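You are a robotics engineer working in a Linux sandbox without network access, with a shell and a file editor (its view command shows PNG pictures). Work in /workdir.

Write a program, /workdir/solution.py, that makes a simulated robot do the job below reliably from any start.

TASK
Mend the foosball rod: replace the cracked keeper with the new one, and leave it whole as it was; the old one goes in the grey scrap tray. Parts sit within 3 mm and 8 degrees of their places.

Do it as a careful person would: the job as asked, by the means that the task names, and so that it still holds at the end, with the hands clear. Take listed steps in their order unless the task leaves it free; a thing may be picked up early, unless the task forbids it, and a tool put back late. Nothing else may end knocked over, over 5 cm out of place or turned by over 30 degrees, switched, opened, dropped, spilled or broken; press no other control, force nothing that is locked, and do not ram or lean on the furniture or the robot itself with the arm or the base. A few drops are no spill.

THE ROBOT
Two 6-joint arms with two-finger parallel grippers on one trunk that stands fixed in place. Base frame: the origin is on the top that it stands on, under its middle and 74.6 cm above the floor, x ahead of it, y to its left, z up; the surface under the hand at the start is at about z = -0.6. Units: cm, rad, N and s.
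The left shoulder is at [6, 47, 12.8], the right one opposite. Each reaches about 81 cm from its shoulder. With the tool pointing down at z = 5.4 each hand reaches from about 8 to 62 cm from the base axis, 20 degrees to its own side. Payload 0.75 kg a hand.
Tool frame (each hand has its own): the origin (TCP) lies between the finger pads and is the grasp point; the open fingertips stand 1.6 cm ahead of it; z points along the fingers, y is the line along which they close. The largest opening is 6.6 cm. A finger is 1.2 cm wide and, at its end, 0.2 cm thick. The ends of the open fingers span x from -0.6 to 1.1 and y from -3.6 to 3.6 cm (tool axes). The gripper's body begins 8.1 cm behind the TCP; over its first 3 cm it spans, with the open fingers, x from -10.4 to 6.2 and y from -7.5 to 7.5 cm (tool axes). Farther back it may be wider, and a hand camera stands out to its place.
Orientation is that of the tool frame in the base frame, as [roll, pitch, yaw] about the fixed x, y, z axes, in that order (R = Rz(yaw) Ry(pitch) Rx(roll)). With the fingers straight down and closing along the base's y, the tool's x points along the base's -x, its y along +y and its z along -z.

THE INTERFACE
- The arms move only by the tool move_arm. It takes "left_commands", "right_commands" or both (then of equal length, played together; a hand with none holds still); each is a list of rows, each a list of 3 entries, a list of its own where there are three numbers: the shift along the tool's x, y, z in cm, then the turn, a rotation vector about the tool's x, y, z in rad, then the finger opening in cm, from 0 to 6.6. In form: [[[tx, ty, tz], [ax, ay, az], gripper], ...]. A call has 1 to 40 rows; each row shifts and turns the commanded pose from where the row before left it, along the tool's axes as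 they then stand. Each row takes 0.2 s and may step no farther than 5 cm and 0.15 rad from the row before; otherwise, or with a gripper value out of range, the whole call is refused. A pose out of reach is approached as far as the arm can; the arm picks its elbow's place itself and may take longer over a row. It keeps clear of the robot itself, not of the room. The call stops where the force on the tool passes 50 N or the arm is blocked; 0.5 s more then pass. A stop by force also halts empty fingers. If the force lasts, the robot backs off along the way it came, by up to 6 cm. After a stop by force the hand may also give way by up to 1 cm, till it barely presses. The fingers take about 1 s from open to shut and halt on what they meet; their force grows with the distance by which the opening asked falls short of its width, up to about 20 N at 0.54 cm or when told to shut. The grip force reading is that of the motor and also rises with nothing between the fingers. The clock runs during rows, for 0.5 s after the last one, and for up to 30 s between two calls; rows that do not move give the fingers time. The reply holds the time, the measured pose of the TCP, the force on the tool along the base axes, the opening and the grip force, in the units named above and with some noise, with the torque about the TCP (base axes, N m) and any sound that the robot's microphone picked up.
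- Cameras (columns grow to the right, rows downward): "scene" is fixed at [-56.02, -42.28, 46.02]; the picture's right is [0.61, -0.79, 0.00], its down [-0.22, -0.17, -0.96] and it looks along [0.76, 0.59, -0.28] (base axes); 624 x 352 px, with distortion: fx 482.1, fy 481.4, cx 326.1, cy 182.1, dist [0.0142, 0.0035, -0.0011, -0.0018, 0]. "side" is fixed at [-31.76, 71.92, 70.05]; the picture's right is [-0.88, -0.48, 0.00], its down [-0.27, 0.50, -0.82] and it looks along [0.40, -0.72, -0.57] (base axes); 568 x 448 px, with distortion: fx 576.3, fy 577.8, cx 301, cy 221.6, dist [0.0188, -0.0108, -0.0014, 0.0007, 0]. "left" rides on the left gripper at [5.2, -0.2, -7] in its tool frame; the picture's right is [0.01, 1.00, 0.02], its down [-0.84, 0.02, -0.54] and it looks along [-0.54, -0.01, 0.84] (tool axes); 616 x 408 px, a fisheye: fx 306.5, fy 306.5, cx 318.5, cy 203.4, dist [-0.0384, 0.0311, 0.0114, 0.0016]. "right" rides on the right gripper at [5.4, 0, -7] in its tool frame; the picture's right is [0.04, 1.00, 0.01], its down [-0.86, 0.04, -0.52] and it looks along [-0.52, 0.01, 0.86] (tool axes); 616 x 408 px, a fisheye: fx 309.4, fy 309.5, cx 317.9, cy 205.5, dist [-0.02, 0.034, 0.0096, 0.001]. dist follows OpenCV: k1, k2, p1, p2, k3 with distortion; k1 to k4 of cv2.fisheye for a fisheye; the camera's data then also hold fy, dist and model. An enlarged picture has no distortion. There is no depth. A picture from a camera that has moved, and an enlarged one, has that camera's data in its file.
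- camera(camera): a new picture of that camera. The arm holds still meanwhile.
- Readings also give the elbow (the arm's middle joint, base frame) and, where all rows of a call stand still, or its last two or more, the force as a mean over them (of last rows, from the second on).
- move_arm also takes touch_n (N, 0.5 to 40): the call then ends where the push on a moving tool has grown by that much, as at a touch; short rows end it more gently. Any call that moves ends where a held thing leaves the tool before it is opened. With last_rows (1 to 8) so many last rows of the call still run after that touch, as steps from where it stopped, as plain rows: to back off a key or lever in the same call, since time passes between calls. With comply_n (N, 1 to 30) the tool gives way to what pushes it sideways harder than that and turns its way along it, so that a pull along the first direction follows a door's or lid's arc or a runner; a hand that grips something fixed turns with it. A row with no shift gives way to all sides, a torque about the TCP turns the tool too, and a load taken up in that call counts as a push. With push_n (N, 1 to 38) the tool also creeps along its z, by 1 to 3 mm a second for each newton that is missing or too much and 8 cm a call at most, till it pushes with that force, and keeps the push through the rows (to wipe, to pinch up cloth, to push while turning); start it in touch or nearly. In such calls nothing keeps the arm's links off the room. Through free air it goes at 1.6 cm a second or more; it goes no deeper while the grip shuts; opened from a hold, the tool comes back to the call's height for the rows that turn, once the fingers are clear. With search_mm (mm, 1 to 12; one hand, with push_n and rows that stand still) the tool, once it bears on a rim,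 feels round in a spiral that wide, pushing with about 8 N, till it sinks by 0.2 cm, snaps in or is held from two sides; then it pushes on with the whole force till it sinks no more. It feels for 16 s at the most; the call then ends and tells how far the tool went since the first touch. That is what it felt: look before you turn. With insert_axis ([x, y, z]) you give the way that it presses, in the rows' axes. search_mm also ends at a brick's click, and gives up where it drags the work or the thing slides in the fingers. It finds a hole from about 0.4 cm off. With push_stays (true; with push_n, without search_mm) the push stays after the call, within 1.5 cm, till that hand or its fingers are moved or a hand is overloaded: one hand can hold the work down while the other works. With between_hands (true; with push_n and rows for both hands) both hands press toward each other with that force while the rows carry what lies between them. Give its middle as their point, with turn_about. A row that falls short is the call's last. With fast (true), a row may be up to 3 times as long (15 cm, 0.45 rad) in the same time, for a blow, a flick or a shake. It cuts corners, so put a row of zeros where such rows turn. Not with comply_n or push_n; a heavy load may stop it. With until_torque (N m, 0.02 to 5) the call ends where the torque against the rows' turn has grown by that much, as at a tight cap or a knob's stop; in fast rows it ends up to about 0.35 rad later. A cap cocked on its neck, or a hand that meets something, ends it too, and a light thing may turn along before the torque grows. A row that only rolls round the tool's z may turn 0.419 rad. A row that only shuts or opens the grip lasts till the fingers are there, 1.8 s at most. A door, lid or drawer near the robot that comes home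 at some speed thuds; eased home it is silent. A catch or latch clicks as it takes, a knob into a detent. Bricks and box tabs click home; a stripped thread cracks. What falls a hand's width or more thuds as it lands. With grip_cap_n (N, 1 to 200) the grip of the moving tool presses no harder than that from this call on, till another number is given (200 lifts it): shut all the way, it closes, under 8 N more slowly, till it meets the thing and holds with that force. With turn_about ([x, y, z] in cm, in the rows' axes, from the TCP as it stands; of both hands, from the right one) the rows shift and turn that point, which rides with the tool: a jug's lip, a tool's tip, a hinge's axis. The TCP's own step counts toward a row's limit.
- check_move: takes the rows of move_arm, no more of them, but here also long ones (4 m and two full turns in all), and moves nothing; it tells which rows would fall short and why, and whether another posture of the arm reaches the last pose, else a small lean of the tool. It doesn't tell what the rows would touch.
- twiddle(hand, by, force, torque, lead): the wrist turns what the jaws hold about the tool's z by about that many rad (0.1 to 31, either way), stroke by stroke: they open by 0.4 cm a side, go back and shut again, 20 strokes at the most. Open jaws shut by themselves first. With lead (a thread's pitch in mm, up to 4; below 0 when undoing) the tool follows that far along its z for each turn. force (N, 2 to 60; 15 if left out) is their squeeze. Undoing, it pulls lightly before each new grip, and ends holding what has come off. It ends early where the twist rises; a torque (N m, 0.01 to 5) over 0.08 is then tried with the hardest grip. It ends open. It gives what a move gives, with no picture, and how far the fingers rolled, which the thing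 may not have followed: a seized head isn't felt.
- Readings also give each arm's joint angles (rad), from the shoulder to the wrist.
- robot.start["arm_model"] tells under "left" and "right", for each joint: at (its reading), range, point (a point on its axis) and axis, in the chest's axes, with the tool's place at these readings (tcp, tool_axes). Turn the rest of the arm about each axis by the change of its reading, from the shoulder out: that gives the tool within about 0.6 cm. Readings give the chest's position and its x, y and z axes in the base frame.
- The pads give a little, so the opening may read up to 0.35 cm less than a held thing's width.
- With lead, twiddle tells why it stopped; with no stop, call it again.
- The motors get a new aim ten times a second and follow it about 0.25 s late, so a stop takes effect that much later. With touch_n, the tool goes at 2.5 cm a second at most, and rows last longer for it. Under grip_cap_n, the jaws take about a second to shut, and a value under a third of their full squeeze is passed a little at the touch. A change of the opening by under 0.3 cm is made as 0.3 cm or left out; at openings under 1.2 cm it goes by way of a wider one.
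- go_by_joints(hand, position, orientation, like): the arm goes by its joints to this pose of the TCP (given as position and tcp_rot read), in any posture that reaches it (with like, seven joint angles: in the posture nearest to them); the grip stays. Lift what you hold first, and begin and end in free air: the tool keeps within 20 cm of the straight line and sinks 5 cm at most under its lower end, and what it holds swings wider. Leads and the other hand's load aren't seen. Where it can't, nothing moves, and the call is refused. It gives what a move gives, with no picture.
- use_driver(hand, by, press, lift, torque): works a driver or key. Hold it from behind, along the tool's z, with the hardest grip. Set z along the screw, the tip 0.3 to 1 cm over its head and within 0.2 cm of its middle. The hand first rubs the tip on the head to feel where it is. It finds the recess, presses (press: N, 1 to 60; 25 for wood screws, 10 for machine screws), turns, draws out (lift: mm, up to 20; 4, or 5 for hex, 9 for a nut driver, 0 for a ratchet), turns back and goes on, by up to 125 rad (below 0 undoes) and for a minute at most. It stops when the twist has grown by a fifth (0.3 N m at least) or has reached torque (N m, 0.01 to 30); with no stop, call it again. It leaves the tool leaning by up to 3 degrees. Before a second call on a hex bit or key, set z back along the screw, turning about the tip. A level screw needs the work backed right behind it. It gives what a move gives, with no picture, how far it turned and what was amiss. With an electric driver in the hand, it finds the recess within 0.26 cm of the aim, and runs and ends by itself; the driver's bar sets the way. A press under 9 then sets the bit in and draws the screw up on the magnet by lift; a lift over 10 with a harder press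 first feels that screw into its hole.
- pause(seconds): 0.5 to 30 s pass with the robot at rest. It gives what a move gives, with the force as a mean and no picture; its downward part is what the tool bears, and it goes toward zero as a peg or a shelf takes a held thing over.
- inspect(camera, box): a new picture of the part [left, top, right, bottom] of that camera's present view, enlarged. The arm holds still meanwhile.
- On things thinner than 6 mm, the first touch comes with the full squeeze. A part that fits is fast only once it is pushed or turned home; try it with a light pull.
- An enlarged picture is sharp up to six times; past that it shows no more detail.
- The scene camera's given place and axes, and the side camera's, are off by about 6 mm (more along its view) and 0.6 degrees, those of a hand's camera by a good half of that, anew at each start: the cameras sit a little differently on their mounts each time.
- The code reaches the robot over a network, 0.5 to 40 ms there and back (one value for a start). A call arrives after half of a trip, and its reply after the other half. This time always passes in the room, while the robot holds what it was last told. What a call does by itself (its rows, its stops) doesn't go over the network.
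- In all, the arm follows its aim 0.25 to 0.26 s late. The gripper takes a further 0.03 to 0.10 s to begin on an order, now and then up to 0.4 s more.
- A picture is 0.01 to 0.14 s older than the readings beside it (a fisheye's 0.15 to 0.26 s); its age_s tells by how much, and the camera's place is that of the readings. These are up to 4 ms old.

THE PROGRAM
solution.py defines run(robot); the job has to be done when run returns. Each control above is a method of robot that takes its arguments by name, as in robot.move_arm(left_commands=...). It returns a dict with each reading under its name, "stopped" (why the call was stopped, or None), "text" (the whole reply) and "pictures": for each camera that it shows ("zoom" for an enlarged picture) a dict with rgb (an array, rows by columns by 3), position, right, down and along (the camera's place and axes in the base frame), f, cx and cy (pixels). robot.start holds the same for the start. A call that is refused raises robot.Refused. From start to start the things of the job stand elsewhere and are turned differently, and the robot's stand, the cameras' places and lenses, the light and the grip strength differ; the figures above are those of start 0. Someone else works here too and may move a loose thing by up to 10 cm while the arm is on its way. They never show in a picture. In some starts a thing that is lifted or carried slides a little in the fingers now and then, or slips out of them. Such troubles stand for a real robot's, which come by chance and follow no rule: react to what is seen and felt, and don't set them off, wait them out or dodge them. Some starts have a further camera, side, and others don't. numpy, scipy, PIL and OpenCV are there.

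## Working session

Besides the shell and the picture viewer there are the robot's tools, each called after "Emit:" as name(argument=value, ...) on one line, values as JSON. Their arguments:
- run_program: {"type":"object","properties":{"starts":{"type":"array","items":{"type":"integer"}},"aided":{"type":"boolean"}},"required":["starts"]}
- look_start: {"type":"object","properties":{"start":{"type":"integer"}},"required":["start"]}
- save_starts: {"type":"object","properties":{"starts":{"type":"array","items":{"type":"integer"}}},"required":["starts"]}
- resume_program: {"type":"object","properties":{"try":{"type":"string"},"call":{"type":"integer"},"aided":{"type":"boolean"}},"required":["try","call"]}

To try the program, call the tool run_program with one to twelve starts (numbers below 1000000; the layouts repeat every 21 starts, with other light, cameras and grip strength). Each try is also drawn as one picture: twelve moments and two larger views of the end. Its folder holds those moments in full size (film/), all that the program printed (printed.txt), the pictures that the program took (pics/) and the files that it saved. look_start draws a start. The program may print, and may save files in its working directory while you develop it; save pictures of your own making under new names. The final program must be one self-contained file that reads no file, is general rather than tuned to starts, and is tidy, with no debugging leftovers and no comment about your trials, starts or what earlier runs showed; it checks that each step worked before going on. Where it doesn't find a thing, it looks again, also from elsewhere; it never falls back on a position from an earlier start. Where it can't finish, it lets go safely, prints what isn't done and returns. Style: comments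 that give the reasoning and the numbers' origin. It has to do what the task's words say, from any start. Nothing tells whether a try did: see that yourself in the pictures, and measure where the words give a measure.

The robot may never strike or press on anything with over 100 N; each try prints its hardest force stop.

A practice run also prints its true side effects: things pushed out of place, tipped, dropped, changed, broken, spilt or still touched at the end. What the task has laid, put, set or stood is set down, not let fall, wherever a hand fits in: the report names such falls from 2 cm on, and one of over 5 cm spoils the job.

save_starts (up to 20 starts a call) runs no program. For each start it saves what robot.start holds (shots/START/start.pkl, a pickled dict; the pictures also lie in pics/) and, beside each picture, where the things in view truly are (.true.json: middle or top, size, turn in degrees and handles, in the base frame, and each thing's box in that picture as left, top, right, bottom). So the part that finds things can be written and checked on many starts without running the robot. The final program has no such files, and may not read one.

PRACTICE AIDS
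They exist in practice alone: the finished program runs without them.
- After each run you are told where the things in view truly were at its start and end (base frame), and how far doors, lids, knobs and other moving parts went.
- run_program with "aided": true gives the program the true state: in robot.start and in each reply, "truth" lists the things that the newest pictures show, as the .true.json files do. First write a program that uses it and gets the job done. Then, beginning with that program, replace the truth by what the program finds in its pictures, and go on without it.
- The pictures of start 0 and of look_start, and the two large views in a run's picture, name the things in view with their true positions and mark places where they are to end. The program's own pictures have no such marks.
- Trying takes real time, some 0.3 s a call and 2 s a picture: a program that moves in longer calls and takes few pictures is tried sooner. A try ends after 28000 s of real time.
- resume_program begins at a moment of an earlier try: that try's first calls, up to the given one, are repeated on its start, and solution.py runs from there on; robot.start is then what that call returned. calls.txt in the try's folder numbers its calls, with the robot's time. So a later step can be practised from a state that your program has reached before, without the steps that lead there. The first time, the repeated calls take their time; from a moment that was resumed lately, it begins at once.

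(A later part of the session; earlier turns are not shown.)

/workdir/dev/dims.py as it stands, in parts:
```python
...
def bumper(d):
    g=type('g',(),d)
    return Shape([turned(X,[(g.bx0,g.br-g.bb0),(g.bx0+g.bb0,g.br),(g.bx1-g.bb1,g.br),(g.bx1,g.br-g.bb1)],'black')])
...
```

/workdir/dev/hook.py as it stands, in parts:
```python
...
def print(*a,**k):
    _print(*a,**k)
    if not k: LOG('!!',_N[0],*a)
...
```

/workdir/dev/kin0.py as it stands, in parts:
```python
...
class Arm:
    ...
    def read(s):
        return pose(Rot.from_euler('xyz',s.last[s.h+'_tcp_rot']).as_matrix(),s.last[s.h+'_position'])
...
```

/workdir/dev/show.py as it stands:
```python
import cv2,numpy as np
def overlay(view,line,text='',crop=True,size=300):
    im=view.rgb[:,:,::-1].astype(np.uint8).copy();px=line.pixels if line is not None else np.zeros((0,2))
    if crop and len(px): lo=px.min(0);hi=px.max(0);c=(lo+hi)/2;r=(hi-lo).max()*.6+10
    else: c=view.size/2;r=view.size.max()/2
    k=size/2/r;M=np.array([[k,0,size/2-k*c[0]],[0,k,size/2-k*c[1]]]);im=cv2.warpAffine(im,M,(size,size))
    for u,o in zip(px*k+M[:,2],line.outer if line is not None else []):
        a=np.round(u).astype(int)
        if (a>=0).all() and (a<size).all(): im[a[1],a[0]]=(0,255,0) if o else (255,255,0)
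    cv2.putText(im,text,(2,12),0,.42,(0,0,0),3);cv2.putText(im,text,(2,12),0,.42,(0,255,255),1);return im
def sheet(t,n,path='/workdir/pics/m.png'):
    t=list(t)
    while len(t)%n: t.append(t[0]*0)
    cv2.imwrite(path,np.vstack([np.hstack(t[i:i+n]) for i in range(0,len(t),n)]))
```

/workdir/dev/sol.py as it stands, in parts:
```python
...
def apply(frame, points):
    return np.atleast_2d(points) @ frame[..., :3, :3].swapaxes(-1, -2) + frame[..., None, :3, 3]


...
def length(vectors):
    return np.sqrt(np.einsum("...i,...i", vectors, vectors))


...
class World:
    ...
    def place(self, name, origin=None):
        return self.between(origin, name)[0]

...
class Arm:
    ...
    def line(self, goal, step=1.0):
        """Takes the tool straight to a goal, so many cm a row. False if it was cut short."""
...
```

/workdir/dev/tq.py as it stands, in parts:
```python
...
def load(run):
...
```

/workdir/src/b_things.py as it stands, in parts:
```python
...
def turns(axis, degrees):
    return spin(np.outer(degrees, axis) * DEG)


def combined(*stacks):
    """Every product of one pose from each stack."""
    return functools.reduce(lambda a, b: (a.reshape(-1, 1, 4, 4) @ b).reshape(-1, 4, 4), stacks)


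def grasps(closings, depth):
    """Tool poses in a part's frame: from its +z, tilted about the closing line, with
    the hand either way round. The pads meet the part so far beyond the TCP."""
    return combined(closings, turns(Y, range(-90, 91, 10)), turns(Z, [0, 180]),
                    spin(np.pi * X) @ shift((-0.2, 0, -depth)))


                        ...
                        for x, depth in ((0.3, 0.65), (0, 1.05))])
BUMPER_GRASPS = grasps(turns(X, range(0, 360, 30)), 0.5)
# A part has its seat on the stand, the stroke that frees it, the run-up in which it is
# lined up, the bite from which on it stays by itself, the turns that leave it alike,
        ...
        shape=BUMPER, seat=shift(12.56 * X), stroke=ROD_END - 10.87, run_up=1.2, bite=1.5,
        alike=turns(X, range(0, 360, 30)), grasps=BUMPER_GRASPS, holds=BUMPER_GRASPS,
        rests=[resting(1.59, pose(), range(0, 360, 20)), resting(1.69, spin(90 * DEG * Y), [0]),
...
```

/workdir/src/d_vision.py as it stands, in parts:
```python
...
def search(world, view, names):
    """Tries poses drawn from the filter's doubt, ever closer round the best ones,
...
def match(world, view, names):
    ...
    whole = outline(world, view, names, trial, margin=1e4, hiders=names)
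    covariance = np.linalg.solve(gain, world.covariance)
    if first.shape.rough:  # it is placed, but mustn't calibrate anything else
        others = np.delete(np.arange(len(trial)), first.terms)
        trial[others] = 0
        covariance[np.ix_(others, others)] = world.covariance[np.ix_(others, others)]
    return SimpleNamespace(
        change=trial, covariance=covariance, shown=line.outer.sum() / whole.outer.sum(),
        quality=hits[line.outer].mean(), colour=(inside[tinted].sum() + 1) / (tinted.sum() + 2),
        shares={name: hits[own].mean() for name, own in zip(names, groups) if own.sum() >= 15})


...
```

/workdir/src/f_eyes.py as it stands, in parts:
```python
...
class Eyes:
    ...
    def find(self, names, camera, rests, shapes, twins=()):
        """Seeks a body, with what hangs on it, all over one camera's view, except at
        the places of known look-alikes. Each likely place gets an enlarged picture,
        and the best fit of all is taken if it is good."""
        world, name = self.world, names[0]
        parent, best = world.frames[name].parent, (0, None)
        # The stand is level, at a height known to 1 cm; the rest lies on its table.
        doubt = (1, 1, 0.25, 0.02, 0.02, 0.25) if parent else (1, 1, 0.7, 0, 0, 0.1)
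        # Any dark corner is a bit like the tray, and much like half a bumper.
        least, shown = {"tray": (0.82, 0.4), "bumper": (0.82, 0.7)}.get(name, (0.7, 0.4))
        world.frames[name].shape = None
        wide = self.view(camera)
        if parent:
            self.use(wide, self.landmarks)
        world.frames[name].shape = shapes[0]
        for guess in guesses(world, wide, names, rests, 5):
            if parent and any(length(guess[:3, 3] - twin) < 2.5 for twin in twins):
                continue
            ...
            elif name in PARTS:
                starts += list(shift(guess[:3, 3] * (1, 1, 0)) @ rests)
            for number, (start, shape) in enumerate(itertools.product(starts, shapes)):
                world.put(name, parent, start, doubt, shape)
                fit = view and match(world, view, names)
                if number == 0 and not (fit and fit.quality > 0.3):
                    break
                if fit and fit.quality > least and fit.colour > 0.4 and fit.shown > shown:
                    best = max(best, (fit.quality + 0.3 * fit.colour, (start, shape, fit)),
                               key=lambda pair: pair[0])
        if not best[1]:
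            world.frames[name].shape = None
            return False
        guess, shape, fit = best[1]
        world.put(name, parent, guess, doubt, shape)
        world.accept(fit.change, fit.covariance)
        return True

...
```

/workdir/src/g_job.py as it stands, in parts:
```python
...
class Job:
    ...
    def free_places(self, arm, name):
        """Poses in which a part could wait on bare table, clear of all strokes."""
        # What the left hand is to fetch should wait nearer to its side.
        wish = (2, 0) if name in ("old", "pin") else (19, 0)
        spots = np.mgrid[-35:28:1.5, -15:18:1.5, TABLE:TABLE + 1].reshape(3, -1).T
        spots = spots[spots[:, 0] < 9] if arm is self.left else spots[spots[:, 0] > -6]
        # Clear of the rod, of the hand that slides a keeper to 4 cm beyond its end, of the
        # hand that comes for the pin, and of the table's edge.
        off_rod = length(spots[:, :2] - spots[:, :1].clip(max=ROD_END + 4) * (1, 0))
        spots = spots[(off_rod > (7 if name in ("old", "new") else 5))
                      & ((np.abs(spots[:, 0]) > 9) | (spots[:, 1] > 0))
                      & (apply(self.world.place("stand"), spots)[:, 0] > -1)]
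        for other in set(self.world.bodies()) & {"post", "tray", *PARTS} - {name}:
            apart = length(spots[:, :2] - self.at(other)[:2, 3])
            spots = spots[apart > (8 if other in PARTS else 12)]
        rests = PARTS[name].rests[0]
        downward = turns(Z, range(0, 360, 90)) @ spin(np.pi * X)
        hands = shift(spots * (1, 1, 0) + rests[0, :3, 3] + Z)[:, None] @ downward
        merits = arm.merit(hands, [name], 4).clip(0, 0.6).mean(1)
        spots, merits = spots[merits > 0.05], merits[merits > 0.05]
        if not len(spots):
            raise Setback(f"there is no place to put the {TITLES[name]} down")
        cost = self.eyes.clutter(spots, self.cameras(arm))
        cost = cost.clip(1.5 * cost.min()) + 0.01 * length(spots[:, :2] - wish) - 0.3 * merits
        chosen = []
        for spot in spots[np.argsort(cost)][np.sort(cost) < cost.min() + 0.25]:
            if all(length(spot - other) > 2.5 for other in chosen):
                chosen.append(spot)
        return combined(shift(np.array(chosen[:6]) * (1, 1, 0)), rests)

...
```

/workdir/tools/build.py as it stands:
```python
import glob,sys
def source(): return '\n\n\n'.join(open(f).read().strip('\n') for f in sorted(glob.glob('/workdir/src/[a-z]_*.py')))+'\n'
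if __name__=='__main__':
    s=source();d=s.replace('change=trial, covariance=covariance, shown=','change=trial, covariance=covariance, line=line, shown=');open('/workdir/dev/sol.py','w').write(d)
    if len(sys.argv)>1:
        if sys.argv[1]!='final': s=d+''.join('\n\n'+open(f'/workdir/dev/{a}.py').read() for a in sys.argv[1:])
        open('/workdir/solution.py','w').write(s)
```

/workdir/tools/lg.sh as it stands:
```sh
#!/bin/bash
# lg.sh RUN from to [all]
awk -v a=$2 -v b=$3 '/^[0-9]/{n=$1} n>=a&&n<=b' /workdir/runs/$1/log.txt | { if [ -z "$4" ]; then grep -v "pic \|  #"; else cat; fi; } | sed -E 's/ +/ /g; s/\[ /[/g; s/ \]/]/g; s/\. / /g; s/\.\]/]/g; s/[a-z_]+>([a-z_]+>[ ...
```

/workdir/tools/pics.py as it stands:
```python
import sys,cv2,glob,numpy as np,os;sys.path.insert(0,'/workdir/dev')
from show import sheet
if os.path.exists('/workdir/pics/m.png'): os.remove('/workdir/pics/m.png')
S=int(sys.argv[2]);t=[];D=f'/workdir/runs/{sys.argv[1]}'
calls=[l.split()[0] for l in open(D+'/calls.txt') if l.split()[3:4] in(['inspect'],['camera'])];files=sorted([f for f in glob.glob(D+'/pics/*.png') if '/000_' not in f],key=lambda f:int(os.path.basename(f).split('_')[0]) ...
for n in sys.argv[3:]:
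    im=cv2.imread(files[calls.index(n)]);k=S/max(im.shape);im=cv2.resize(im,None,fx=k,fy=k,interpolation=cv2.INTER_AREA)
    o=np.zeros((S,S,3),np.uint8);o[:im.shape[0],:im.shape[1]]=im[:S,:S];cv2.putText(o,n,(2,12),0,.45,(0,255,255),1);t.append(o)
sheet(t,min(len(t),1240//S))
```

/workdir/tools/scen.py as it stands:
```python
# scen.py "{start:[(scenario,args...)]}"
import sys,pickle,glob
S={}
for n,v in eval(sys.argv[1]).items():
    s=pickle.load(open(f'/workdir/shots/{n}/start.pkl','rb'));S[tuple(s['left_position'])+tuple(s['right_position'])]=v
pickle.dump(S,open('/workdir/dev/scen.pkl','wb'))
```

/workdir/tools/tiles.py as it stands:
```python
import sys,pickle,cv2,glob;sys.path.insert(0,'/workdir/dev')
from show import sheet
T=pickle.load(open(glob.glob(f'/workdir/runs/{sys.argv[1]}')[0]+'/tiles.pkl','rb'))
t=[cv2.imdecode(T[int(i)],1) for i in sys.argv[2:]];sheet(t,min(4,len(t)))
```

```bash
cd /workdir && W=140 tools/lg.sh 051_start369 487 530 all | awk '/#[0-9]+ /{k++; if(!/bumper(7[5-9]|8[0-9]|9[0-9]|100)/ && (k>1 || !/bumper/)) next} /pic/{k=0} {print}' | cut -c1-100 | head -130; ls dev | tr '\n' ' '
```

```text
487 pic right find>seek>find
488 pic right find>seek>find
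 #1265 ri bumper21 c82 n 58 d [-3.66 0.45 0.49] [-0.3 0.2 12.3] s 1.01
489 pic right find>seek>find
 #1266 ri bumper46 c75 n 105 d [0.21 -0.34 0.12] [-0 -0.1 0.5] s 1.01
490 pic right find>seek>find
491 pic scene find>seek>find
492 pic scene find>seek>find
 #1288 sc bumper51 c98 n 48 d [0.6 0.13 0.03] [-0 0.1 -3.1] s 1.0
493 pic scene find>seek>find
 #1309 sc bumper30 c74 n 112 d [0.19 0.12 -0.05] [-0 -0.1 6.3] s 1.0
494 pic scene find>seek>find
 #1310 sc bumper80 c83 n 46 d [-0.05 -0.03 0.02] [-0 0.2 1] s 1.0
 #1314 sc bumper86 c74 n 60 d [-0.03 0.01 0.03] [-0 0 16.8] s 1.0
 #1315 sc bumper87 c65 n 66 d [-0.06 0.01 0.05] [-0 0.1 -2.3] s 1.0
 #1316 sc bumper76 c87 n 44 d [-0.11 -0.04 0.01] [-0 0.4 -17.3] s 1.0
 #1324 sc bumper82 c88 n 58 d [0.19 -0.02 0.03] [0 -0.1 -3.2] s 1.0
495 pic scene find>seek>find
496 pic scene find>seek>find
 #1330 sc bumper91 c71 n 33 d [-1.6 -0.18 0.09] [-0 0 -5] s 1.0
 #1331 sc bumper86 c84 n 35 d [-1.16 0.12 0.07] [-0 0.1 -24.7] s 1.0
 #1334 sc bumper87 c74 n 32 d [1.97 0.86 0.1] [0 0.1 14.4] s 1.0
 #1335 sc bumper90 c72 n 32 d [1.87 0.16 0.1] [-0 -0 -4.7] s 1.0
 #1336 sc bumper84 c74 n 32 d [0.86 -0.08 0.05] [-0 0 -24.7] s 1.0
 #1341 sc bumper87 c72 n 32 d [-1.98 -0.86 0.1] [-0 -0.1 14.3] s 1.0
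 #1342 sc bumper88 c71 n 33 d [-1.59 -0.18 0.09] [-0 0 -5.1] s 1.0
497 pic side find>seek>find
498 pic side find>seek>find
 #1344 si bumper88 c82 n 118 d [0.25 -0.15 -0.04] [0 0.7 -15.5] s 1.0
 #1349 si bumper87 c84 n 107 d [-0.1 0.01 -0.03] [-0 -0.7 44.1] s 1.0
 #1350 si bumper89 c88 n 107 d [-0.07 0.05 -0.03] [-0 -0.7 24.2] s 1.0
 #1351 si bumper89 c88 n 106 d [-0.06 0.08 -0.02] [-0 -0.7 4.3] s 1.0
 #1352 si bumper89 c87 n 106 d [-0.03 0.09 -0.02] [-0 -0.7 -15.6] s 1.0
 #1353 si bumper88 c82 n 107 d [0.02 0.1 -0.02] [-0 -0.7 -35.5] s 1.0
 #1358 si bumper82 c81 n 115 d [0.26 0.2 -0.04] [0 0.6 44.2] s 1.0
 #1359 si bumper87 c85 n 118 d [0.28 0.04 -0.04] [0 0.8 24.4] s 1.0
 #1360 si bumper89 c83 n 117 d [0.29 -0.06 -0.04] [0 0.7 4.5] s 1.0
 #1361 si bumper87 c82 n 117 d [0.25 -0.16 -0.03] [0 0.8 -15.4] s 1.0
 #1362 si bumper83 c83 n 116 d [0.21 -0.28 -0.01] [0.1 0.5 -35.1] s 1.0
 #1363 si bumper90 c92 n 110 d [-0.04 -0.39 0.14] [1.6 -1.2 0.8] s 1.0
 #1364 si bumper90 c94 n 103 d [0.08 -0.23 -0.04] [-0.2 -1.3 -0.4] s 1.0
499 pic side find>seek>find
 #1365 si bumper53 c84 n 45 d [0.26 0.35 -0.03] [-0 0.1 -11.4] s 1.0
 #1369 si bumper78 c61 n 62 d [-0.09 0.01 0.04] [-0 -0 16.6] s 1.0
500 pic side find>seek>find
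 #1385 si bumper51 c98 n 47 d [0.85 0.04 0.04] [-0 0 -3] s 1.0
501 pic side find>seek>find
502 pic side find>seek>find
 => find bumper [19.99 1.44 -8.23 0.16 -91.25 -0.47]
503 pic right put_on>fetch>stayed
504 pic scene put_on>fetch>stayed
505 pic side put_on>fetch>stayed
 #1408 si bumper91 c94 n 105 d [0.08 -0.07 -0.05] [-0.8 -0.4 0] s 0.34
 => stayed bumper [20.03 1.37 -8.15 -0.47 -91.66 -1.05]
506 t623 r put_on>fetch>h>take>grip 5 p [21.16 12.39 14.83] F [2 -1 -3] g 4.76 0.0
507 t628 r put_on>fetch>h>take>travel 24 p [29.92 -2.7 -2.55] F [-1 -1 4] g 4.76 0.1
508 pic right put_on>fetch>h>take>stayed
 #1409 ri bumper33 c87 n 95 d [0.24 0.05 0.19] [0.2 0 0.1] s 0.35
509 pic scene put_on>fetch>h>take>stayed
510 pic side put_on>fetch>h>take>stayed
 #1410 si bumper90 c98 n 104 d [0.04 -0.01 -0] [-0.1 -0.3 0.1] s 0.34
 => stayed bumper [20.03 1.36 -8.11 -0.63 -91.91 -1.09]
511 pic right put_on>fetch>h>take>stayed
 #1411 ri bumper35 c87 n 96 d [0.18 0.07 0.13] [-0.2 -0.2 0.2] s 0.35
 => stayed bumper [20.03 1.36 -8.11 -0.63 -91.91 -1.09]
512 t631 r put_on>fetch>h>take 9 p [28.73 -4.61 -0.06] F [4 6 -1] g 4.76 0.1
513 pic right put_on>fetch>h>take>find>seek>find
514 pic right put_on>fetch>h>take>find>seek>find
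 #1412 ri bumper79 c97 n 109 d [-0.07 0.06 0.02] [0 -0.5 4.3] s 1.01
 #1417 ri bumper80 c96 n 109 d [-0.1 -0.01 0] [0 -0.5 44] s 1.01
 #1418 ri bumper79 c97 n 109 d [-0.09 0.03 0.02] [0 -0.6 24.2] s 1.01
 #1419 ri bumper79 c97 n 109 d [-0.07 0.06 0.02] [0 -0.5 4.3] s 1.01
 #1420 ri bumper79 c97 n 109 d [-0.05 0.08 0.03] [-0 -0.6 -15.6] s 1.01
 #1421 ri bumper80 c89 n 109 d [-0.01 0.05 -0] [-0 -0.4 -35.6] s 1.01
515 pic right put_on>fetch>h>take>find>seek>find
516 pic right put_on>fetch>h>take>find>seek>find
517 pic right put_on>fetch>h>take>find>seek>find
518 pic right put_on>fetch>h>take>find>seek>find
519 pic scene put_on>fetch>h>take>find>seek>find
520 pic scene put_on>fetch>h>take>find>seek>find
 #1434 sc bumper50 c98 n 46 d [0.81 0.11 0.03] [0 -0 -2.1] s 1.0
521 pic scene put_on>fetch>h>take>find>seek>find
 #1455 sc bumper38 c77 n 112 d [0.21 0.1 -0.05] [-0 -0.1 4.9] s 1.0
522 pic scene put_on>fetch>h>take>find>seek>find
 #1476 sc bumper77 c80 n 48 d [-0.08 -0.04 0.03] [-0 -0 1.1] s 1.0
 #1483 sc bumper75 c83 n 46 d [-0.06 -0.04 0] [-0 0.2 -17] s 1.0
 #1491 sc bumper76 c82 n 55 d [0.24 0.06 0.02] [-0 0.1 2.2] s 1.0
523 pic scene put_on>fetch>h>take>find>seek>find
524 pic scene put_on>fetch>h>take>find>seek>find
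525 pic side put_on>fetch>h>take>find>seek>find
526 pic side put_on>fetch>h>take>find>seek>find
 #1498 si bumper45 c89 n 45 d [0.31 0.41 -0.04] [-0 -0.2 10.7] s 1.0
 #1512 si bumper78 c66 n 66 d [0.29 -0.04 0.04] [0 -0.2 -3.3] s 1.0
527 pic side put_on>fetch>h>take>find>seek>find
 #1518 si bumper51 c98 n 47 d [0.89 0.34 0.05] [-0 0 17] s 1.0
528 pic side put_on>fetch>h>take>find>seek>find
 #1539 si bumper90 c97 n 112 d [-0.03 0.2 -0.02] [1.7 -1.2 0.6] s 1.0
 #1544 si bumper88 c83 n 108 d [0.44 0.21 -0.01] [-0 -0.3 44.1] s 1.0
 #1545 si bumper88 c91 n 110 d [0.52 0.08 -0.01] [-0 -0.1 24.5] s 1.0
 #1546 si bumper88 c92 n 110 d [0.52 -0.09 -0.01] [-0 -0.1 4.6] s 1.0
 #1547 si bumper89 c91 n 110 d [0.46 -0.26 -0.01] [-0 -0.1 -15.3] s 1.0
 #1548 si bumper86 c88 n 109 d [0.36 -0.36 -0.01] [-0 -0.1 -35.2] s 1.0
 #1553 si bumper86 c88 n 119 d [-0.34 -0.1 -0.03] [-0 0.2 44.2] s 1.0
 #1554 si bumper86 c88 n 119 d [-0.32 0.01 -0.03] [0 0.2 24.3] s 1.0
 #1555 si bumper87 c90 n 121 d [-0.3 0.1 -0.03] [0 0.2 4.4] s 1.0
 #1556 si bumper87 c90 n 121 d [-0.25 0.2 -0.03] [0 0.2 -15.5] s 1.0
 #1557 si bumper88 c84 n 114 d [-0.2 0.27 -0.02] [0.1 0.2 -35.4] s 1.0
 #1558 si bumper90 c97 n 111 d [-0.04 0.19 -0.02] [1.8 -1.2 0.6] s 1.0
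 #1559 si bumper89 c97 n 104 d [0.08 0.35 0.12] [-0.3 -1.2 -0.3] s 1.0
529 pic side put_on>fetch>h>take>find>seek>find
530 pic side put_on>fetch>h>take>find>seek>find
 => find bumper [20.08 1.29 -8.28 1.83 88.84 -0.85]
!! 530 Setback: the bumper doesn't show where it was.
__pycache__ armerr.py col_018_start119.pkl col_019_start146.pkl col_021_start149.pkl col_022_start200.pkl col_022_start209.pkl col_023_start212.pkl col_023_start217.pkl col_028_start300.pkl col_028_start301.pkl col_028_start302.pkl col_028_start303.pkl col_028_start304.pkl col_028_start305.pkl col_028_start306.pkl col_028_start307.pkl col_028_start308.pkl col_028_start309.pkl col_028_start310.pkl col_028_start311.pkl col_029_start17.pkl col_029_start5.pkl cov.py cov2.py crop.py dims.json dims.py drift.py exp1.py exp2.py exp3.py exp4.py fit1.py fitf.py fitf2.py gripview.py hook.py inject.py kin0.py mock.py offs0.pkl offs1.pkl plan.py plot.py rch.py replay.py scen.pkl show.py sol.py t1.py t2.py t3.py t4.py tq.py tq2.py tq3.py traytest.py traytest2.py views15.pkl wd.py x1.py x2.py x3.py x4.py x5.py x6.py x7.py y1.py y2.py y3.py y4.py y5.py z1.py z10.py z11.py z12.py z13.py z14.py z15.py z16.py z17.py z18.py z19.py z2.py z20.py z3.py z4.py z5.py z6.py z7.py z8.py z9.py 
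```

```bash
cd /workdir && python3 tools/pics.py 051_start369 310 497 498 508 514 && cp pics/m.png pics/m1.png && python3 tools/tiles.py 051_start369 1351 1364 1409 1417 && python3 -c "
import cv2,numpy as np
a=cv2.imread('pics/m1.png');b=cv2.imread('pics/m.png');b=cv2.resize(b,(a.shape[1],int(b.shape[0]*a.shape[1]/b.shape[1])));cv2.imwrite('pics/m.png',np.vstack([a,b]))"
```

```text
(no output)
```

View /workdir/pics/m.png

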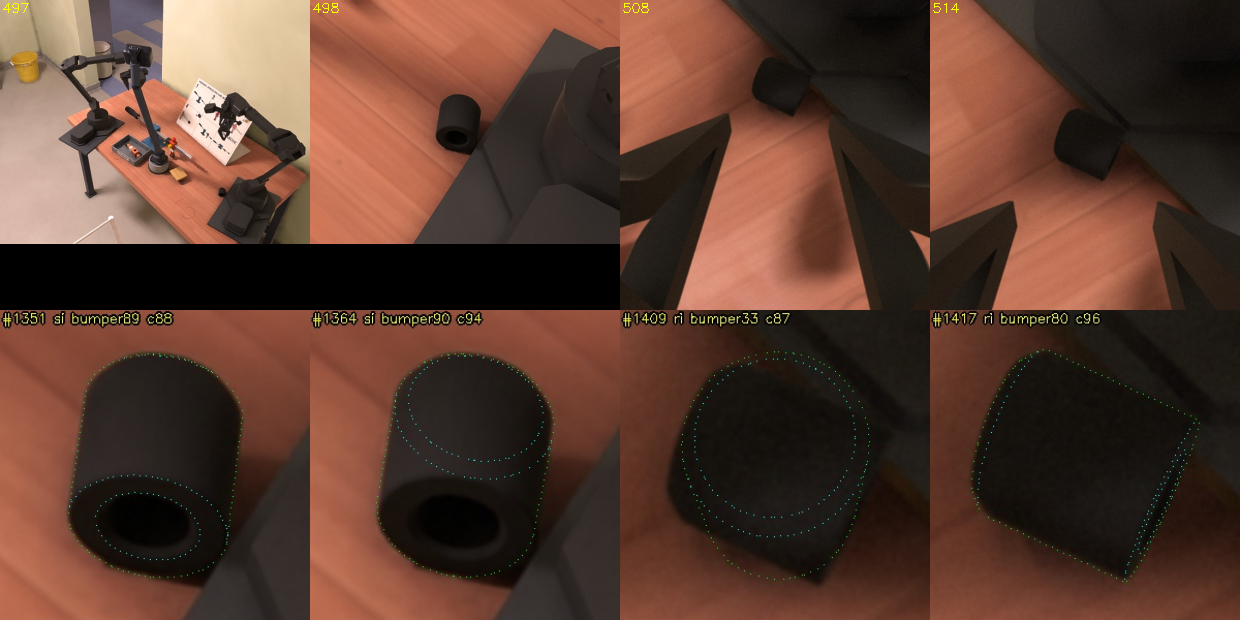

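```bash
cd /workdir && python3 - <<'E'
def sub(p,*pairs):
    s=open(p).read()
    for a,b in pairs:
        assert s.count(a)==1,(p,a,s.count(a))
        s=s.replace(a,b)
    open(p,'w').write(s)
sub('src/d_vision.py',('''        quality=hits[line.outer].mean(), colour=(inside[tinted].sum() + 1) / (tinted.sum() + 2),
''','''        quality=hits[line.outer].mean(), detail=hits[~line.outer].sum() / len(hits),
        colour=(inside[tinted].sum() + 1) / (tinted.sum() + 2),
'''))
sub('src/f_eyes.py',('''                    best = max(best, (fit.quality + 0.3 * fit.colour, (start, shape, fit)),
                               key=lambda pair: pair[0])
''','''                    # Lying or standing, a bumper can have the same outline, but not inner edges.
                    score = fit.quality + 0.3 * fit.colour + 0.3 * fit.detail
                    best = max(best, (score, (start, shape, fit)), key=lambda pair: pair[0])
'''),('"bumper": (0.82, 0.7)','"bumper": (0.78, 0.75)'))
sub('src/b_things.py',('''BUMPER_GRASPS = grasps(turns(X, range(0, 360, 30)), 0.5)
''','''# The bumper is pushed and pulled by its sides; it can also be carried by its ends.
BUMPER_GRASPS, BUMPER_HOLDS = (grasps(combined(turns(X, range(0, 360, 30)), turns(Z, ways)), 0.5)
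                               for ways in ([0], [0, 90]))
'''),('holds=BUMPER_GRASPS','holds=BUMPER_HOLDS'))
sub('src/g_job.py',('''        chosen = []
        for spot in''','''        # The hand can't work within 14 cm of its own pedestal, and a loose part may shift by 10.
        radii = length(apply(self.world.place("stand"), spots)[:, :2] - arm.chain.points[0, :2])
        cost += 0.02 * (24 - radii).clip(0)
        chosen = []
        for spot in'''))
E
python3 tools/build.py hook inject; awk 'length>100' src/*.py
cat > dev/pk.py <<'E'
import sys,re,glob,pickle,numpy as np
for D in sorted(glob.glob('/workdir/runs/04[0-8]_*')):
    try: L=open(D+'/log.txt').read().split('\n');st,R=pickle.load(open(D+'/replies.pkl','rb'))
    except Exception: continue
    n=[int(l.split()[0]) for l in L if 'put_by>park>set_down>let_go>grip' in l]
    if n: p=R[n[0]-1][2]['right_position'];print(int(D.split('start')[1])%21,np.round(p[:2]),round(np.hypot(p[0]-6,p[1]+47)),end=' | ')
E
python3 dev/pk.py; echo; python3 - <<'E'
import re,collections
for r in('051_start369','051_start4'):
    best=[];cur=None
    for l in open(f'/workdir/runs/{r}/log.txt'):
        if ' pic ' in l:
            if cur: best.append(cur)
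            cur=None;on=l.strip().endswith('seek>find');c=l.split()[0]
        m=re.search(r'#(\d+) (\w\w) bumper(\d+) c(\d+) n (\d+)',l)
        if m and on and int(m[5])>=80 and int(m[3])>=65 and int(m[4])>40: cur=max(cur or (0,),(int(m[3]),m[2],int(m[5]),m[1]))
    print(r,sorted(best))
E
```

```text
11 [  4. -27.] 20 | 13 [  4. -24.] 23 | 3 [ 10. -21.] 26 | 7 [ 17. -24.] 25 | 12 [  5. -25.] 22 | 3 [ 10. -21.] 27 | 12 [  5. -26.] 22 | 4 [ 19. -22.] 28 | 12 [  2. -26.] 22 | 8 [  7. -27.] 20 | 11 [  5. -27.] 20 | 12 [  2. -26.] 21 | 14 [ 15. -24.] 25 | 6 [  9. -27.] 20 | 7 [ 17. -25.] 25 | 10 [ 13. -29.] 19 | 12 [  5. -25.] 22 | 17 [ -1. -26.] 22 | 7 [ 17. -24.] 25 | 10 [ 13. -27.] 21 | 17 [ -1. -26.] 22 | 10 [ 13. -28.] 21 | 17 [ -1. -26.] 22 | 11 [  5. -27.] 20 | 12 [  5. -25.] 22 | 13 [ 15. -28.] 21 | 14 [ 16. -24.] 26 | 15 [ 17. -23.] 27 | 16 [ 19. -30.] 22 | 17 [  6. -22.] 25 | 18 [ 19. -23.] 27 | 19 [  2. -25.] 23 | 20 [ 21. -26.] 26 | 
051_start369 [(67, 'si', 81, '3830'), (67, 'si', 82, '4374'), (68, 'sc', 81, '3398'), (68, 'si', 81, '1534'), (70, 'ri', 159, '5147'), (71, 'ri', 158, '4152'), (71, 'sc', 89, '5063'), (73, 'ri', 160, '3219'), (76, 'le', 100, '4732'), (76, 'sc', 88, '4068'), (77, 'sc', 89, '3527'), (79, 'le', 93, '2887'), (79, 'ri', 100, '5305'), (79, 'sc', 83, '2416'), (80, 'ri', 109, '1421'), (81, 'sc', 84, '4804'), (83, 'sc', 83, '2043'), (84, 'ri', 108, '5318'), (84, 'sc', 90, '2282'), (85, 'ri', 133, '583'), (86, 'sc', 85, '1731'), (87, 'sc', 87, '502'), (88, 'si', 109, '4274'), (90, 'si', 107, '2469'), (90, 'si', 110, '1363'), (90, 'si', 110, '3182'), (90, 'si', 110, '3354'), (90, 'si', 110, '4095'), (90, 'si', 112, '1539'), (91, 'si', 110, '2329'), (91, 'si', 111, '5283'), (91, 'si', 111, '529'), (92, 'si', 110, '5091')]
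051_start4 [(65, 'sc', 102, '2568'), (66, 'ri', 81, '2052'), (66, 'ri', 82, '499'), (66, 'sc', 94, '985'), (67, 'sc', 104, '2297'), (67, 'sc', 140, '3186'), (68, 'ri', 81, '1415'), (68, 'sc', 100, '1521'), (69, 'sc', 111, '778'), (69, 'sc', 139, '646'), (70, 'sc', 111, '2347'), (71, 'sc', 110, '2636'), (71, 'sc', 112, '1845'), (72, 'sc', 109, '1039'), (73, 'le', 93, '2719'), (73, 'sc', 103, '606'), (73, 'sc', 110, '1573'), (73, 'sc', 111, '3015'), (75, 'sc', 101, '2967'), (75, 'sc', 105, '3125'), (75, 'sc', 110, '3451'), (93, 'ri', 105, '1226'), (95, 'ri', 104, '1149'), (95, 'ri', 105, '363'), (95, 'ri', 106, '1953'), (95, 'ri', 106, '2019'), (95, 'ri', 106, '2770'), (95, 'ri', 106, '2851'), (95, 'ri', 106, '3566'), (96, 'ri', 106, '445')]
```

```bash
cd /workdir && sed -i 's/"bumper": (0.78, 0.75)/"bumper": (0.8, 0.75)/' src/f_eyes.py && python3 tools/scen.py "{369:[('parkat',3,-31.5,-7,3)],4:[('parkat',9,-32,-8,0),('noside',)]}" && python3 tools/build.py hook inject
```

```text
(no output)
```

Emit:
run_program(starts=[369,4], aided=true)

```text
start 369: the program ran to its end; ended at 571 s after 457 calls; force stops 0; side effects: none; picture: runs/052_start369/film.png
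truly, at the start (base frame, cm): new keeper middle [11.9, -20.7, 5.7], turned -77.0 degrees; yellow lock pin middle [8.4, -2.2, 9.2], turned -104.0 degrees; black end bumper middle [6.2, -14.6, 9.2], turned 76.0 degrees; cracked keeper middle [9.4, -2.4, 7.1], turned -104.0 degrees; grey scrap tray top [0.2, 17.8, -0.4], turned -97.0 degrees; leaflet middle [36.4, -11.6, 12.5], turned -111.0 degrees; figure holder middle [-0.3, -12.1, 0.9], turned 64.0 degrees; grey scrap tray middle [0.2, 17.8, 1.1], turned -97.0 degrees
truly, at the end (base frame, cm): new keeper middle [9.4, -2.4, 7.1], turned -104.0 degrees; yellow lock pin middle [8.5, -2.2, 9.2], turned -104.0 degrees; black end bumper middle [6.2, -14.6, 9.2], turned -14.0 degrees; cracked keeper middle [-0.3, 16.1, 1.4], turned -106.0 degrees; grey scrap tray top [0.2, 17.8, -0.4], turned -97.0 degrees; leaflet middle [36.4, -11.6, 12.5], turned -111.0 degrees; figure holder middle [-0.3, -12.1, 0.9], turned 64.0 degrees; grey scrap tray middle [0.2, 17.8, 1.1], turned -97.0 degrees
SCENARIO [('parkat', 3, -31.5, -7, 3)]
MOVED
Setback: the bumper doesn't show where it was.
Setback: the bumper had to be moved first.
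The rod is mended.

start 4: the program ran to its end; ended at 605 s after 414 calls; force stops 0; side effects: none; picture: runs/052_start4/film.png
truly, at the start (base frame, cm): new keeper middle [23.7, -7.5, 5.9], turned -54.0 degrees; yellow lock pin middle [19.6, -1.0, 9.4], turned -94.0 degrees; black end bumper middle [19.7, -13.6, 9.4], turned 86.0 degrees; cracked keeper middle [20.6, -1.1, 7.3], turned -94.0 degrees; grey scrap tray top [9.0, 17.2, -0.2], turned -95.0 degrees; leaflet middle [41.2, 8.8, 12.6], turned -95.0 degrees; figure holder middle [13.2, -11.0, 1.1], turned -53.0 degrees; grey scrap tray middle [9.0, 17.2, 1.2], turned -95.0 degrees
truly, at the end (base frame, cm): new keeper middle [20.6, -1.1, 7.3], turned -94.0 degrees; yellow lock pin middle [19.7, -1.0, 9.4], turned -93.0 degrees; black end bumper middle [19.7, -13.6, 9.4], turned 176.0 degrees; cracked keeper middle [8.7, 16.3, 1.6], turned 87.0 degrees; grey scrap tray top [8.9, 17.7, -0.2], turned -95.0 degrees; figure holder middle [13.2, -11.0, 1.1], turned -53.0 degrees; grey scrap tray middle [8.9, 17.7, 1.2], turned -95.0 degrees; leaflet middle [41.2, 8.8, 12.6], turned -95.0 degrees
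SCENARIO [('parkat', 9, -32, -8, 0), ('noside',)]
MOVED
Setback: the bumper doesn't show where it was.
Setback: the bumper had to be moved first.
The rod is mended.
```

```bash
cd /workdir && cp -r src old/v37 && python3 tools/build.py hook && df -h /workdir | tail -1
```

```text
/dev/vda        252G   28G   54G  35% /
```

Emit:
run_program(starts=[378,379,380,381,382,383,384,385,386,387,388])

```text
start 378: the program ran to its end; ended at 477 s after 390 calls; force stops 0; side effects: none; picture: runs/053_start378/film.png
truly, at the start (base frame, cm): new keeper middle [22.3, -9.3, 6.0], turned -18.0 degrees; yellow lock pin middle [13.7, -2.6, 9.4], turned -103.0 degrees; black end bumper middle [11.8, -15.0, 9.4], turned 77.0 degrees; cracked keeper middle [14.6, -2.8, 7.3], turned -103.0 degrees; grey scrap tray top [3.7, 17.8, -0.2], turned -105.0 degrees; leaflet middle [44.0, -6.6, 12.7], turned -98.0 degrees; grey scrap tray middle [3.7, 17.8, 1.1], turned -105.0 degrees; figure holder middle [-0.2, -15.1, 1.1], turned -61.0 degrees
truly, at the end (base frame, cm): new keeper middle [14.6, -2.8, 7.3], turned 77.0 degrees; yellow lock pin middle [13.7, -2.6, 9.4], turned -102.0 degrees; black end bumper middle [11.8, -15.0, 9.4], turned 167.0 degrees; cracked keeper middle [4.7, 16.2, 1.6], turned -81.0 degrees; grey scrap tray top [4.3, 17.6, -0.2], turned -104.0 degrees; figure holder middle [-0.2, -15.1, 1.1], turned -61.0 degrees; grey scrap tray middle [4.3, 17.6, 1.1], turned -104.0 degrees; leaflet middle [44.0, -6.6, 12.7], turned -98.0 degrees
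The rod is mended.

start 379: the program ran to its end; ended at 525 s after 404 calls; force stops 0; side effects: none; picture: runs/053_start379/film.png
truly, at the start (base frame, cm): 
truly, at the end (base frame, cm): 
The rod is mended.

start 380: the program ran to its end; ended at 476 s after 388 calls; force stops 0; side effects: none; picture: runs/053_start380/film.png
truly, at the start (base frame, cm): new keeper middle [13.2, -19.6, 5.8], turned 48.0 degrees; yellow lock pin middle [18.5, 0.1, 9.3], turned -92.0 degrees; black end bumper middle [19.0, -12.5, 9.3], turned 88.0 degrees; cracked keeper middle [19.4, 0.1, 7.2], turned -92.0 degrees; grey scrap tray top [5.2, 18.3, -0.3], turned -89.0 degrees; leaflet middle [40.5, 7.0, 12.6], turned -111.0 degrees; figure holder middle [7.4, -11.6, 1.0], turned -96.0 degrees; grey scrap tray middle [5.2, 18.3, 0.9], turned -89.0 degrees
truly, at the end (base frame, cm): new keeper middle [19.4, 0.1, 7.2], turned 88.0 degrees; yellow lock pin middle [18.5, 0.1, 9.3], turned -92.0 degrees; black end bumper middle [19.0, -12.5, 9.3], turned -2.0 degrees; cracked keeper middle [5.1, 16.9, 1.5], turned -91.0 degrees; grey scrap tray top [5.2, 18.3, -0.3], turned -89.0 degrees; figure holder middle [7.4, -11.6, 1.0], turned -96.0 degrees; grey scrap tray middle [5.2, 18.3, 0.9], turned -89.0 degrees; leaflet middle [40.5, 7.0, 12.6], turned -111.0 degrees
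The rod is mended.

start 381: the program ran to its end; ended at 537 s after 418 calls; force stops 0; side effects: none; picture: runs/053_start381/film.png
truly, at the start (base frame, cm): new keeper middle [17.3, -14.1, 6.5], turned 101.0 degrees; yellow lock pin middle [13.6, 0.1, 9.9], turned -100.0 degrees; black end bumper middle [12.4, -12.4, 9.9], turned 80.0 degrees; cracked keeper middle [14.6, 0.0, 7.8], turned -100.0 degrees; grey scrap tray top [0.8, 19.6, 0.4], turned -96.0 degrees; leaflet middle [37.3, -9.9, 13.2], turned -93.0 degrees; grey scrap tray middle [0.8, 19.6, 1.8], turned -96.0 degrees; figure holder middle [-1.7, -10.6, 1.6], turned -108.0 degrees
truly, at the end (base frame, cm): new keeper middle [14.6, 0.0, 7.8], turned 80.0 degrees; yellow lock pin middle [13.6, 0.1, 9.9], turned -99.0 degrees; black end bumper middle [12.4, -12.4, 9.9], turned 170.0 degrees; cracked keeper middle [0.4, 18.3, 2.2], turned -92.0 degrees; grey scrap tray top [0.8, 19.6, 0.4], turned -96.0 degrees; leaflet middle [37.3, -9.9, 13.2], turned -93.0 degrees; figure holder middle [-1.7, -10.6, 1.6], turned -108.0 degrees; grey scrap tray middle [0.8, 19.6, 1.8], turned -96.0 degrees
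The rod is mended.

start 382: the program ran to its end; ended at 505 s after 413 calls; force stops 0; side effects: none; picture: runs/053_start382/film.png
truly, at the start (base frame, cm): new keeper middle [23.7, -7.5, 5.9], turned -54.0 degrees; yellow lock pin middle [19.6, -1.0, 9.4], turned -94.0 degrees; black end bumper middle [19.7, -13.6, 9.4], turned 86.0 degrees; cracked keeper middle [20.6, -1.1, 7.3], turned -94.0 degrees; grey scrap tray top [9.0, 17.2, -0.2], turned -95.0 degrees; leaflet middle [41.2, 8.8, 12.6], turned -95.0 degrees; figure holder middle [13.2, -11.0, 1.1], turned -53.0 degrees; grey scrap tray middle [9.0, 17.2, 1.2], turned -95.0 degrees
truly, at the end (base frame, cm): new keeper middle [20.6, -1.0, 7.3], turned -94.0 degrees; yellow lock pin middle [19.7, -1.0, 9.4], turned -94.0 degrees; black end bumper middle [19.7, -13.6, 9.4], turned 176.0 degrees; cracked keeper middle [8.7, 16.3, 1.6], turned 89.0 degrees; grey scrap tray top [9.1, 16.7, -0.2], turned -95.0 degrees; figure holder middle [13.2, -11.0, 1.1], turned -53.0 degrees; grey scrap tray middle [9.1, 16.7, 1.2], turned -95.0 degrees; leaflet middle [41.2, 8.8, 12.6], turned -95.0 degrees
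The rod is mended.

start 383: the program ran to its end; ended at 466 s after 384 calls; force stops 0; side effects: none; picture: runs/053_start383/film.png
truly, at the start (base frame, cm): new keeper middle [19.1, -16.0, 6.3], turned 85.0 degrees; yellow lock pin middle [11.1, -1.9, 9.8], turned -102.0 degrees; black end bumper middle [9.4, -14.4, 9.8], turned 78.0 degrees; cracked keeper middle [12.0, -2.1, 7.6], turned -102.0 degrees; grey scrap tray top [1.9, 18.6, 0.1], turned -121.0 degrees; leaflet middle [39.4, -4.8, 13.0], turned -115.0 degrees; grey scrap tray middle [1.9, 18.6, 1.5], turned -121.0 degrees
truly, at the end (base frame, cm): 
The rod is mended.

start 384: the program ran to its end; ended at 487 s after 393 calls; force stops 0; side effects: none; picture: runs/053_start384/film.png
truly, at the start (base frame, cm): new keeper middle [26.3, -10.4, 6.3], turned -112.0 degrees; yellow lock pin middle [17.0, -1.4, 9.8], turned -92.0 degrees; black end bumper middle [17.5, -14.0, 9.8], turned 88.0 degrees; cracked keeper middle [18.0, -1.4, 7.7], turned -92.0 degrees; grey scrap tray top [2.9, 17.1, 0.1], turned -103.0 degrees; leaflet middle [45.3, 5.5, 13.0], turned -88.0 degrees; grey scrap tray middle [2.9, 17.1, 1.4], turned -103.0 degrees; figure holder middle [1.8, -15.4, 1.5], turned -148.0 degrees
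truly, at the end (base frame, cm): new keeper middle [18.0, -1.4, 7.7], turned -92.0 degrees; yellow lock pin middle [17.0, -1.4, 9.7], turned -91.0 degrees; black end bumper middle [17.5, -14.0, 9.8], turned -2.0 degrees; cracked keeper middle [2.7, 16.2, 1.9], turned 79.0 degrees; grey scrap tray top [2.9, 17.1, 0.1], turned -103.0 degrees; figure holder middle [1.8, -15.4, 1.5], turned -148.0 degrees; grey scrap tray middle [2.9, 17.1, 1.4], turned -103.0 degrees; leaflet middle [45.3, 5.5, 13.0], turned -88.0 degrees
The rod is mended.

start 385: the program ran to its end; ended at 478 s after 392 calls; force stops 0; side effects: none; picture: runs/053_start385/film.png
truly, at the start (base frame, cm): new keeper middle [5.3, -19.8, 5.7], turned -25.0 degrees; yellow lock pin middle [14.8, 0.3, 9.1], turned -94.0 degrees; black end bumper middle [14.9, -12.3, 9.1], turned 86.0 degrees; cracked keeper middle [15.8, 0.2, 7.0], turned -94.0 degrees; grey scrap tray top [2.0, 19.5, -0.5], turned -90.0 degrees; leaflet middle [39.7, -2.9, 12.4], turned -82.0 degrees; grey scrap tray middle [2.0, 19.5, 0.8], turned -90.0 degrees; figure holder middle [2.0, -9.8, 0.8], turned -94.0 degrees
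truly, at the end (base frame, cm): new keeper middle [15.7, 0.2, 7.0], turned -94.0 degrees; yellow lock pin middle [14.8, 0.3, 9.1], turned -93.0 degrees; black end bumper middle [14.9, -12.3, 9.1], turned 176.0 degrees; cracked keeper middle [1.9, 18.9, 1.3], turned 84.0 degrees; grey scrap tray top [2.0, 19.4, -0.5], turned -90.0 degrees; figure holder middle [2.0, -9.8, 0.8], turned -94.0 degrees; grey scrap tray middle [2.0, 19.4, 0.8], turned -90.0 degrees; leaflet middle [39.7, -2.9, 12.4], turned -82.0 degrees
The rod is mended.

start 386: the program ran to its end; ended at 501 s after 415 calls; force stops 0; side effects: none; picture: runs/053_start386/film.png
truly, at the start (base frame, cm): new keeper middle [-0.3, -19.8, 6.2], turned 76.0 degrees; yellow lock pin middle [10.0, -0.9, 9.6], turned -104.0 degrees; black end bumper middle [7.8, -13.3, 9.6], turned 76.0 degrees; cracked keeper middle [10.9, -1.1, 7.5], turned -104.0 degrees; grey scrap tray top [-0.4, 20.3, 0.0], turned -94.0 degrees; leaflet middle [32.0, -9.1, 12.9], turned -88.0 degrees; grey scrap tray middle [-0.4, 20.3, 1.5], turned -94.0 degrees
truly, at the end (base frame, cm): new keeper middle [10.9, -1.1, 7.5], turned 76.0 degrees; yellow lock pin middle [9.9, -0.9, 9.6], turned -104.0 degrees; black end bumper middle [7.8, -13.3, 9.6], turned -14.0 degrees; cracked keeper middle [0.3, 19.4, 1.8], turned 110.0 degrees; grey scrap tray top [-0.2, 20.1, 0.0], turned -94.0 degrees; leaflet middle [32.0, -9.1, 12.9], turned -88.0 degrees; grey scrap tray middle [-0.2, 20.1, 1.5], turned -94.0 degrees; figure holder middle [-8.8, -12.0, 1.3], turned -126.0 degrees
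Setback: the bumper doesn't show where it was.
The rod is mended.

start 387: the program ran to its end; ended at 472 s after 386 calls; force stops 0; side effects: none; picture: runs/053_start387/film.png
truly, at the start (base frame, cm): new keeper middle [9.5, -0.4, 5.6], turned -7.0 degrees; yellow lock pin middle [17.5, -1.9, 9.1], turned -98.0 degrees; black end bumper middle [16.7, -14.4, 9.1], turned 82.0 degrees; cracked keeper middle [18.4, -2.0, 6.9], turned -98.0 degrees; grey scrap tray top [3.4, 17.1, -0.5], turned -99.0 degrees; leaflet middle [41.7, -9.2, 12.3], turned -80.0 degrees; figure holder middle [5.8, -14.4, 0.8], turned -70.0 degrees; grey scrap tray middle [3.4, 17.1, 0.9], turned -99.0 degrees
truly, at the end (base frame, cm): new keeper middle [18.4, -2.0, 6.9], turned 82.0 degrees; yellow lock pin middle [17.4, -1.9, 9.1], turned -97.0 degrees; black end bumper middle [16.7, -14.4, 9.1], turned -8.0 degrees; cracked keeper middle [3.6, 16.7, 1.3], turned 103.0 degrees; grey scrap tray top [3.4, 17.1, -0.5], turned -99.0 degrees; figure holder middle [5.8, -14.4, 0.8], turned -70.0 degrees; grey scrap tray middle [3.4, 17.1, 0.9], turned -99.0 degrees; leaflet middle [41.7, -9.2, 12.3], turned -80.0 degrees
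The rod is mended.

start 388: the program ran to its end; ended at 508 s after 411 calls; force stops 0; side effects: none; picture: runs/053_start388/film.png
truly, at the start (base frame, cm): new keeper middle [11.7, -24.3, 5.6], turned -17.0 degrees; yellow lock pin middle [12.0, -5.3, 9.1], turned -97.0 degrees; black end bumper middle [11.3, -17.9, 9.1], turned 83.0 degrees; cracked keeper middle [12.9, -5.4, 7.0], turned -97.0 degrees; grey scrap tray top [2.0, 14.8, -0.5], turned -101.0 degrees; leaflet middle [30.9, -2.9, 12.3], turned -104.0 degrees
truly, at the end (base frame, cm): new keeper middle [12.9, -5.4, 7.0], turned -97.0 degrees; yellow lock pin middle [12.0, -5.3, 9.1], turned -97.0 degrees; black end bumper middle [11.3, -17.9, 9.1], turned 173.0 degrees; cracked keeper middle [2.3, 13.7, 1.3], turned -76.0 degrees; grey scrap tray top [2.0, 15.1, -0.5], turned -101.0 degrees; leaflet middle [30.9, -2.9, 12.3], turned -104.0 degrees; figure holder middle [-6.5, -14.7, 0.8], turned -50.0 degrees; grey scrap tray middle [2.0, 15.1, 0.8], turned -101.0 degrees
The rod is mended.
```

```bash
cd /workdir && grep -H -E "stopped|thud|crack[s ]|confirm tray False" runs/053_*/log.txt | cut -c1-170 | head; cat tools/before_after.py; OMP_NUM_THREADS=1 python3 tools/before_after.py 053_start379 053_start383 048_start368 048_start377
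```

```text
"""before_after.py RUN... : the fixed scene camera's close picture at the start, and its last pictures warped into the same view"""
import sys,glob,json,os,cv2,numpy as np
rows=[]
for run in sys.argv[1:]:
    D=f'/workdir/runs/{run}/pics/';s=json.load(open(D+'000_scene.json'))
    F=sorted([f for f in glob.glob(D+'*.json') if '/000_' not in f and 'true' not in f],key=lambda f:int(os.path.basename(f).split('_')[0]))
    P=[(f,j) for f in F if np.allclose((j:=json.load(open(f)))['position'],s['position'],atol=.02)]
    def M(j): return np.array([[j['f'],0,j['cx']],[0,j['f'],j['cy']],[0,0,1]])@np.array([j['right'],j['down'],j['along']])
    # the survey's close picture is the last of the first unbroken run of scene pictures
    k=0
    while F.index(P[k+1][0])==F.index(P[k][0])+1: k+=1
    f0,j0=P[k];a=cv2.imread(f0[:-5]+'.png');b=np.zeros_like(a)
    for f,j in sorted([p for p in P if F.index(p[0])>=len(F)-19],key=lambda p:p[1]['f']):
        im=cv2.imread(f[:-5]+'.png');H=M(j0)@np.linalg.inv(M(j))
        m=cv2.warpPerspective(np.ones(im.shape[:2],np.float32),H,a.shape[1::-1])>.999;b[m]=cv2.warpPerspective(im,H,a.shape[1::-1])[m]
    c=b.copy();c[cv2.Canny(cv2.GaussianBlur(a,(0,0),1),30,70)>0]=(0,255,0)
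    print(run,'px per 3 mm at 90 cm',round(j0['f']*.3/90,1))
    rows.append(cv2.resize(np.hstack([a,c]),(1248,352)))
cv2.imwrite('/workdir/pics/ba.png',np.vstack(rows))
053_start379 px per 3 mm at 90 cm 5.6
053_start383 px per 3 mm at 90 cm 5.2
048_start368 px per 3 mm at 90 cm 5.6
048_start377 px per 3 mm at 90 cm 5.8
```

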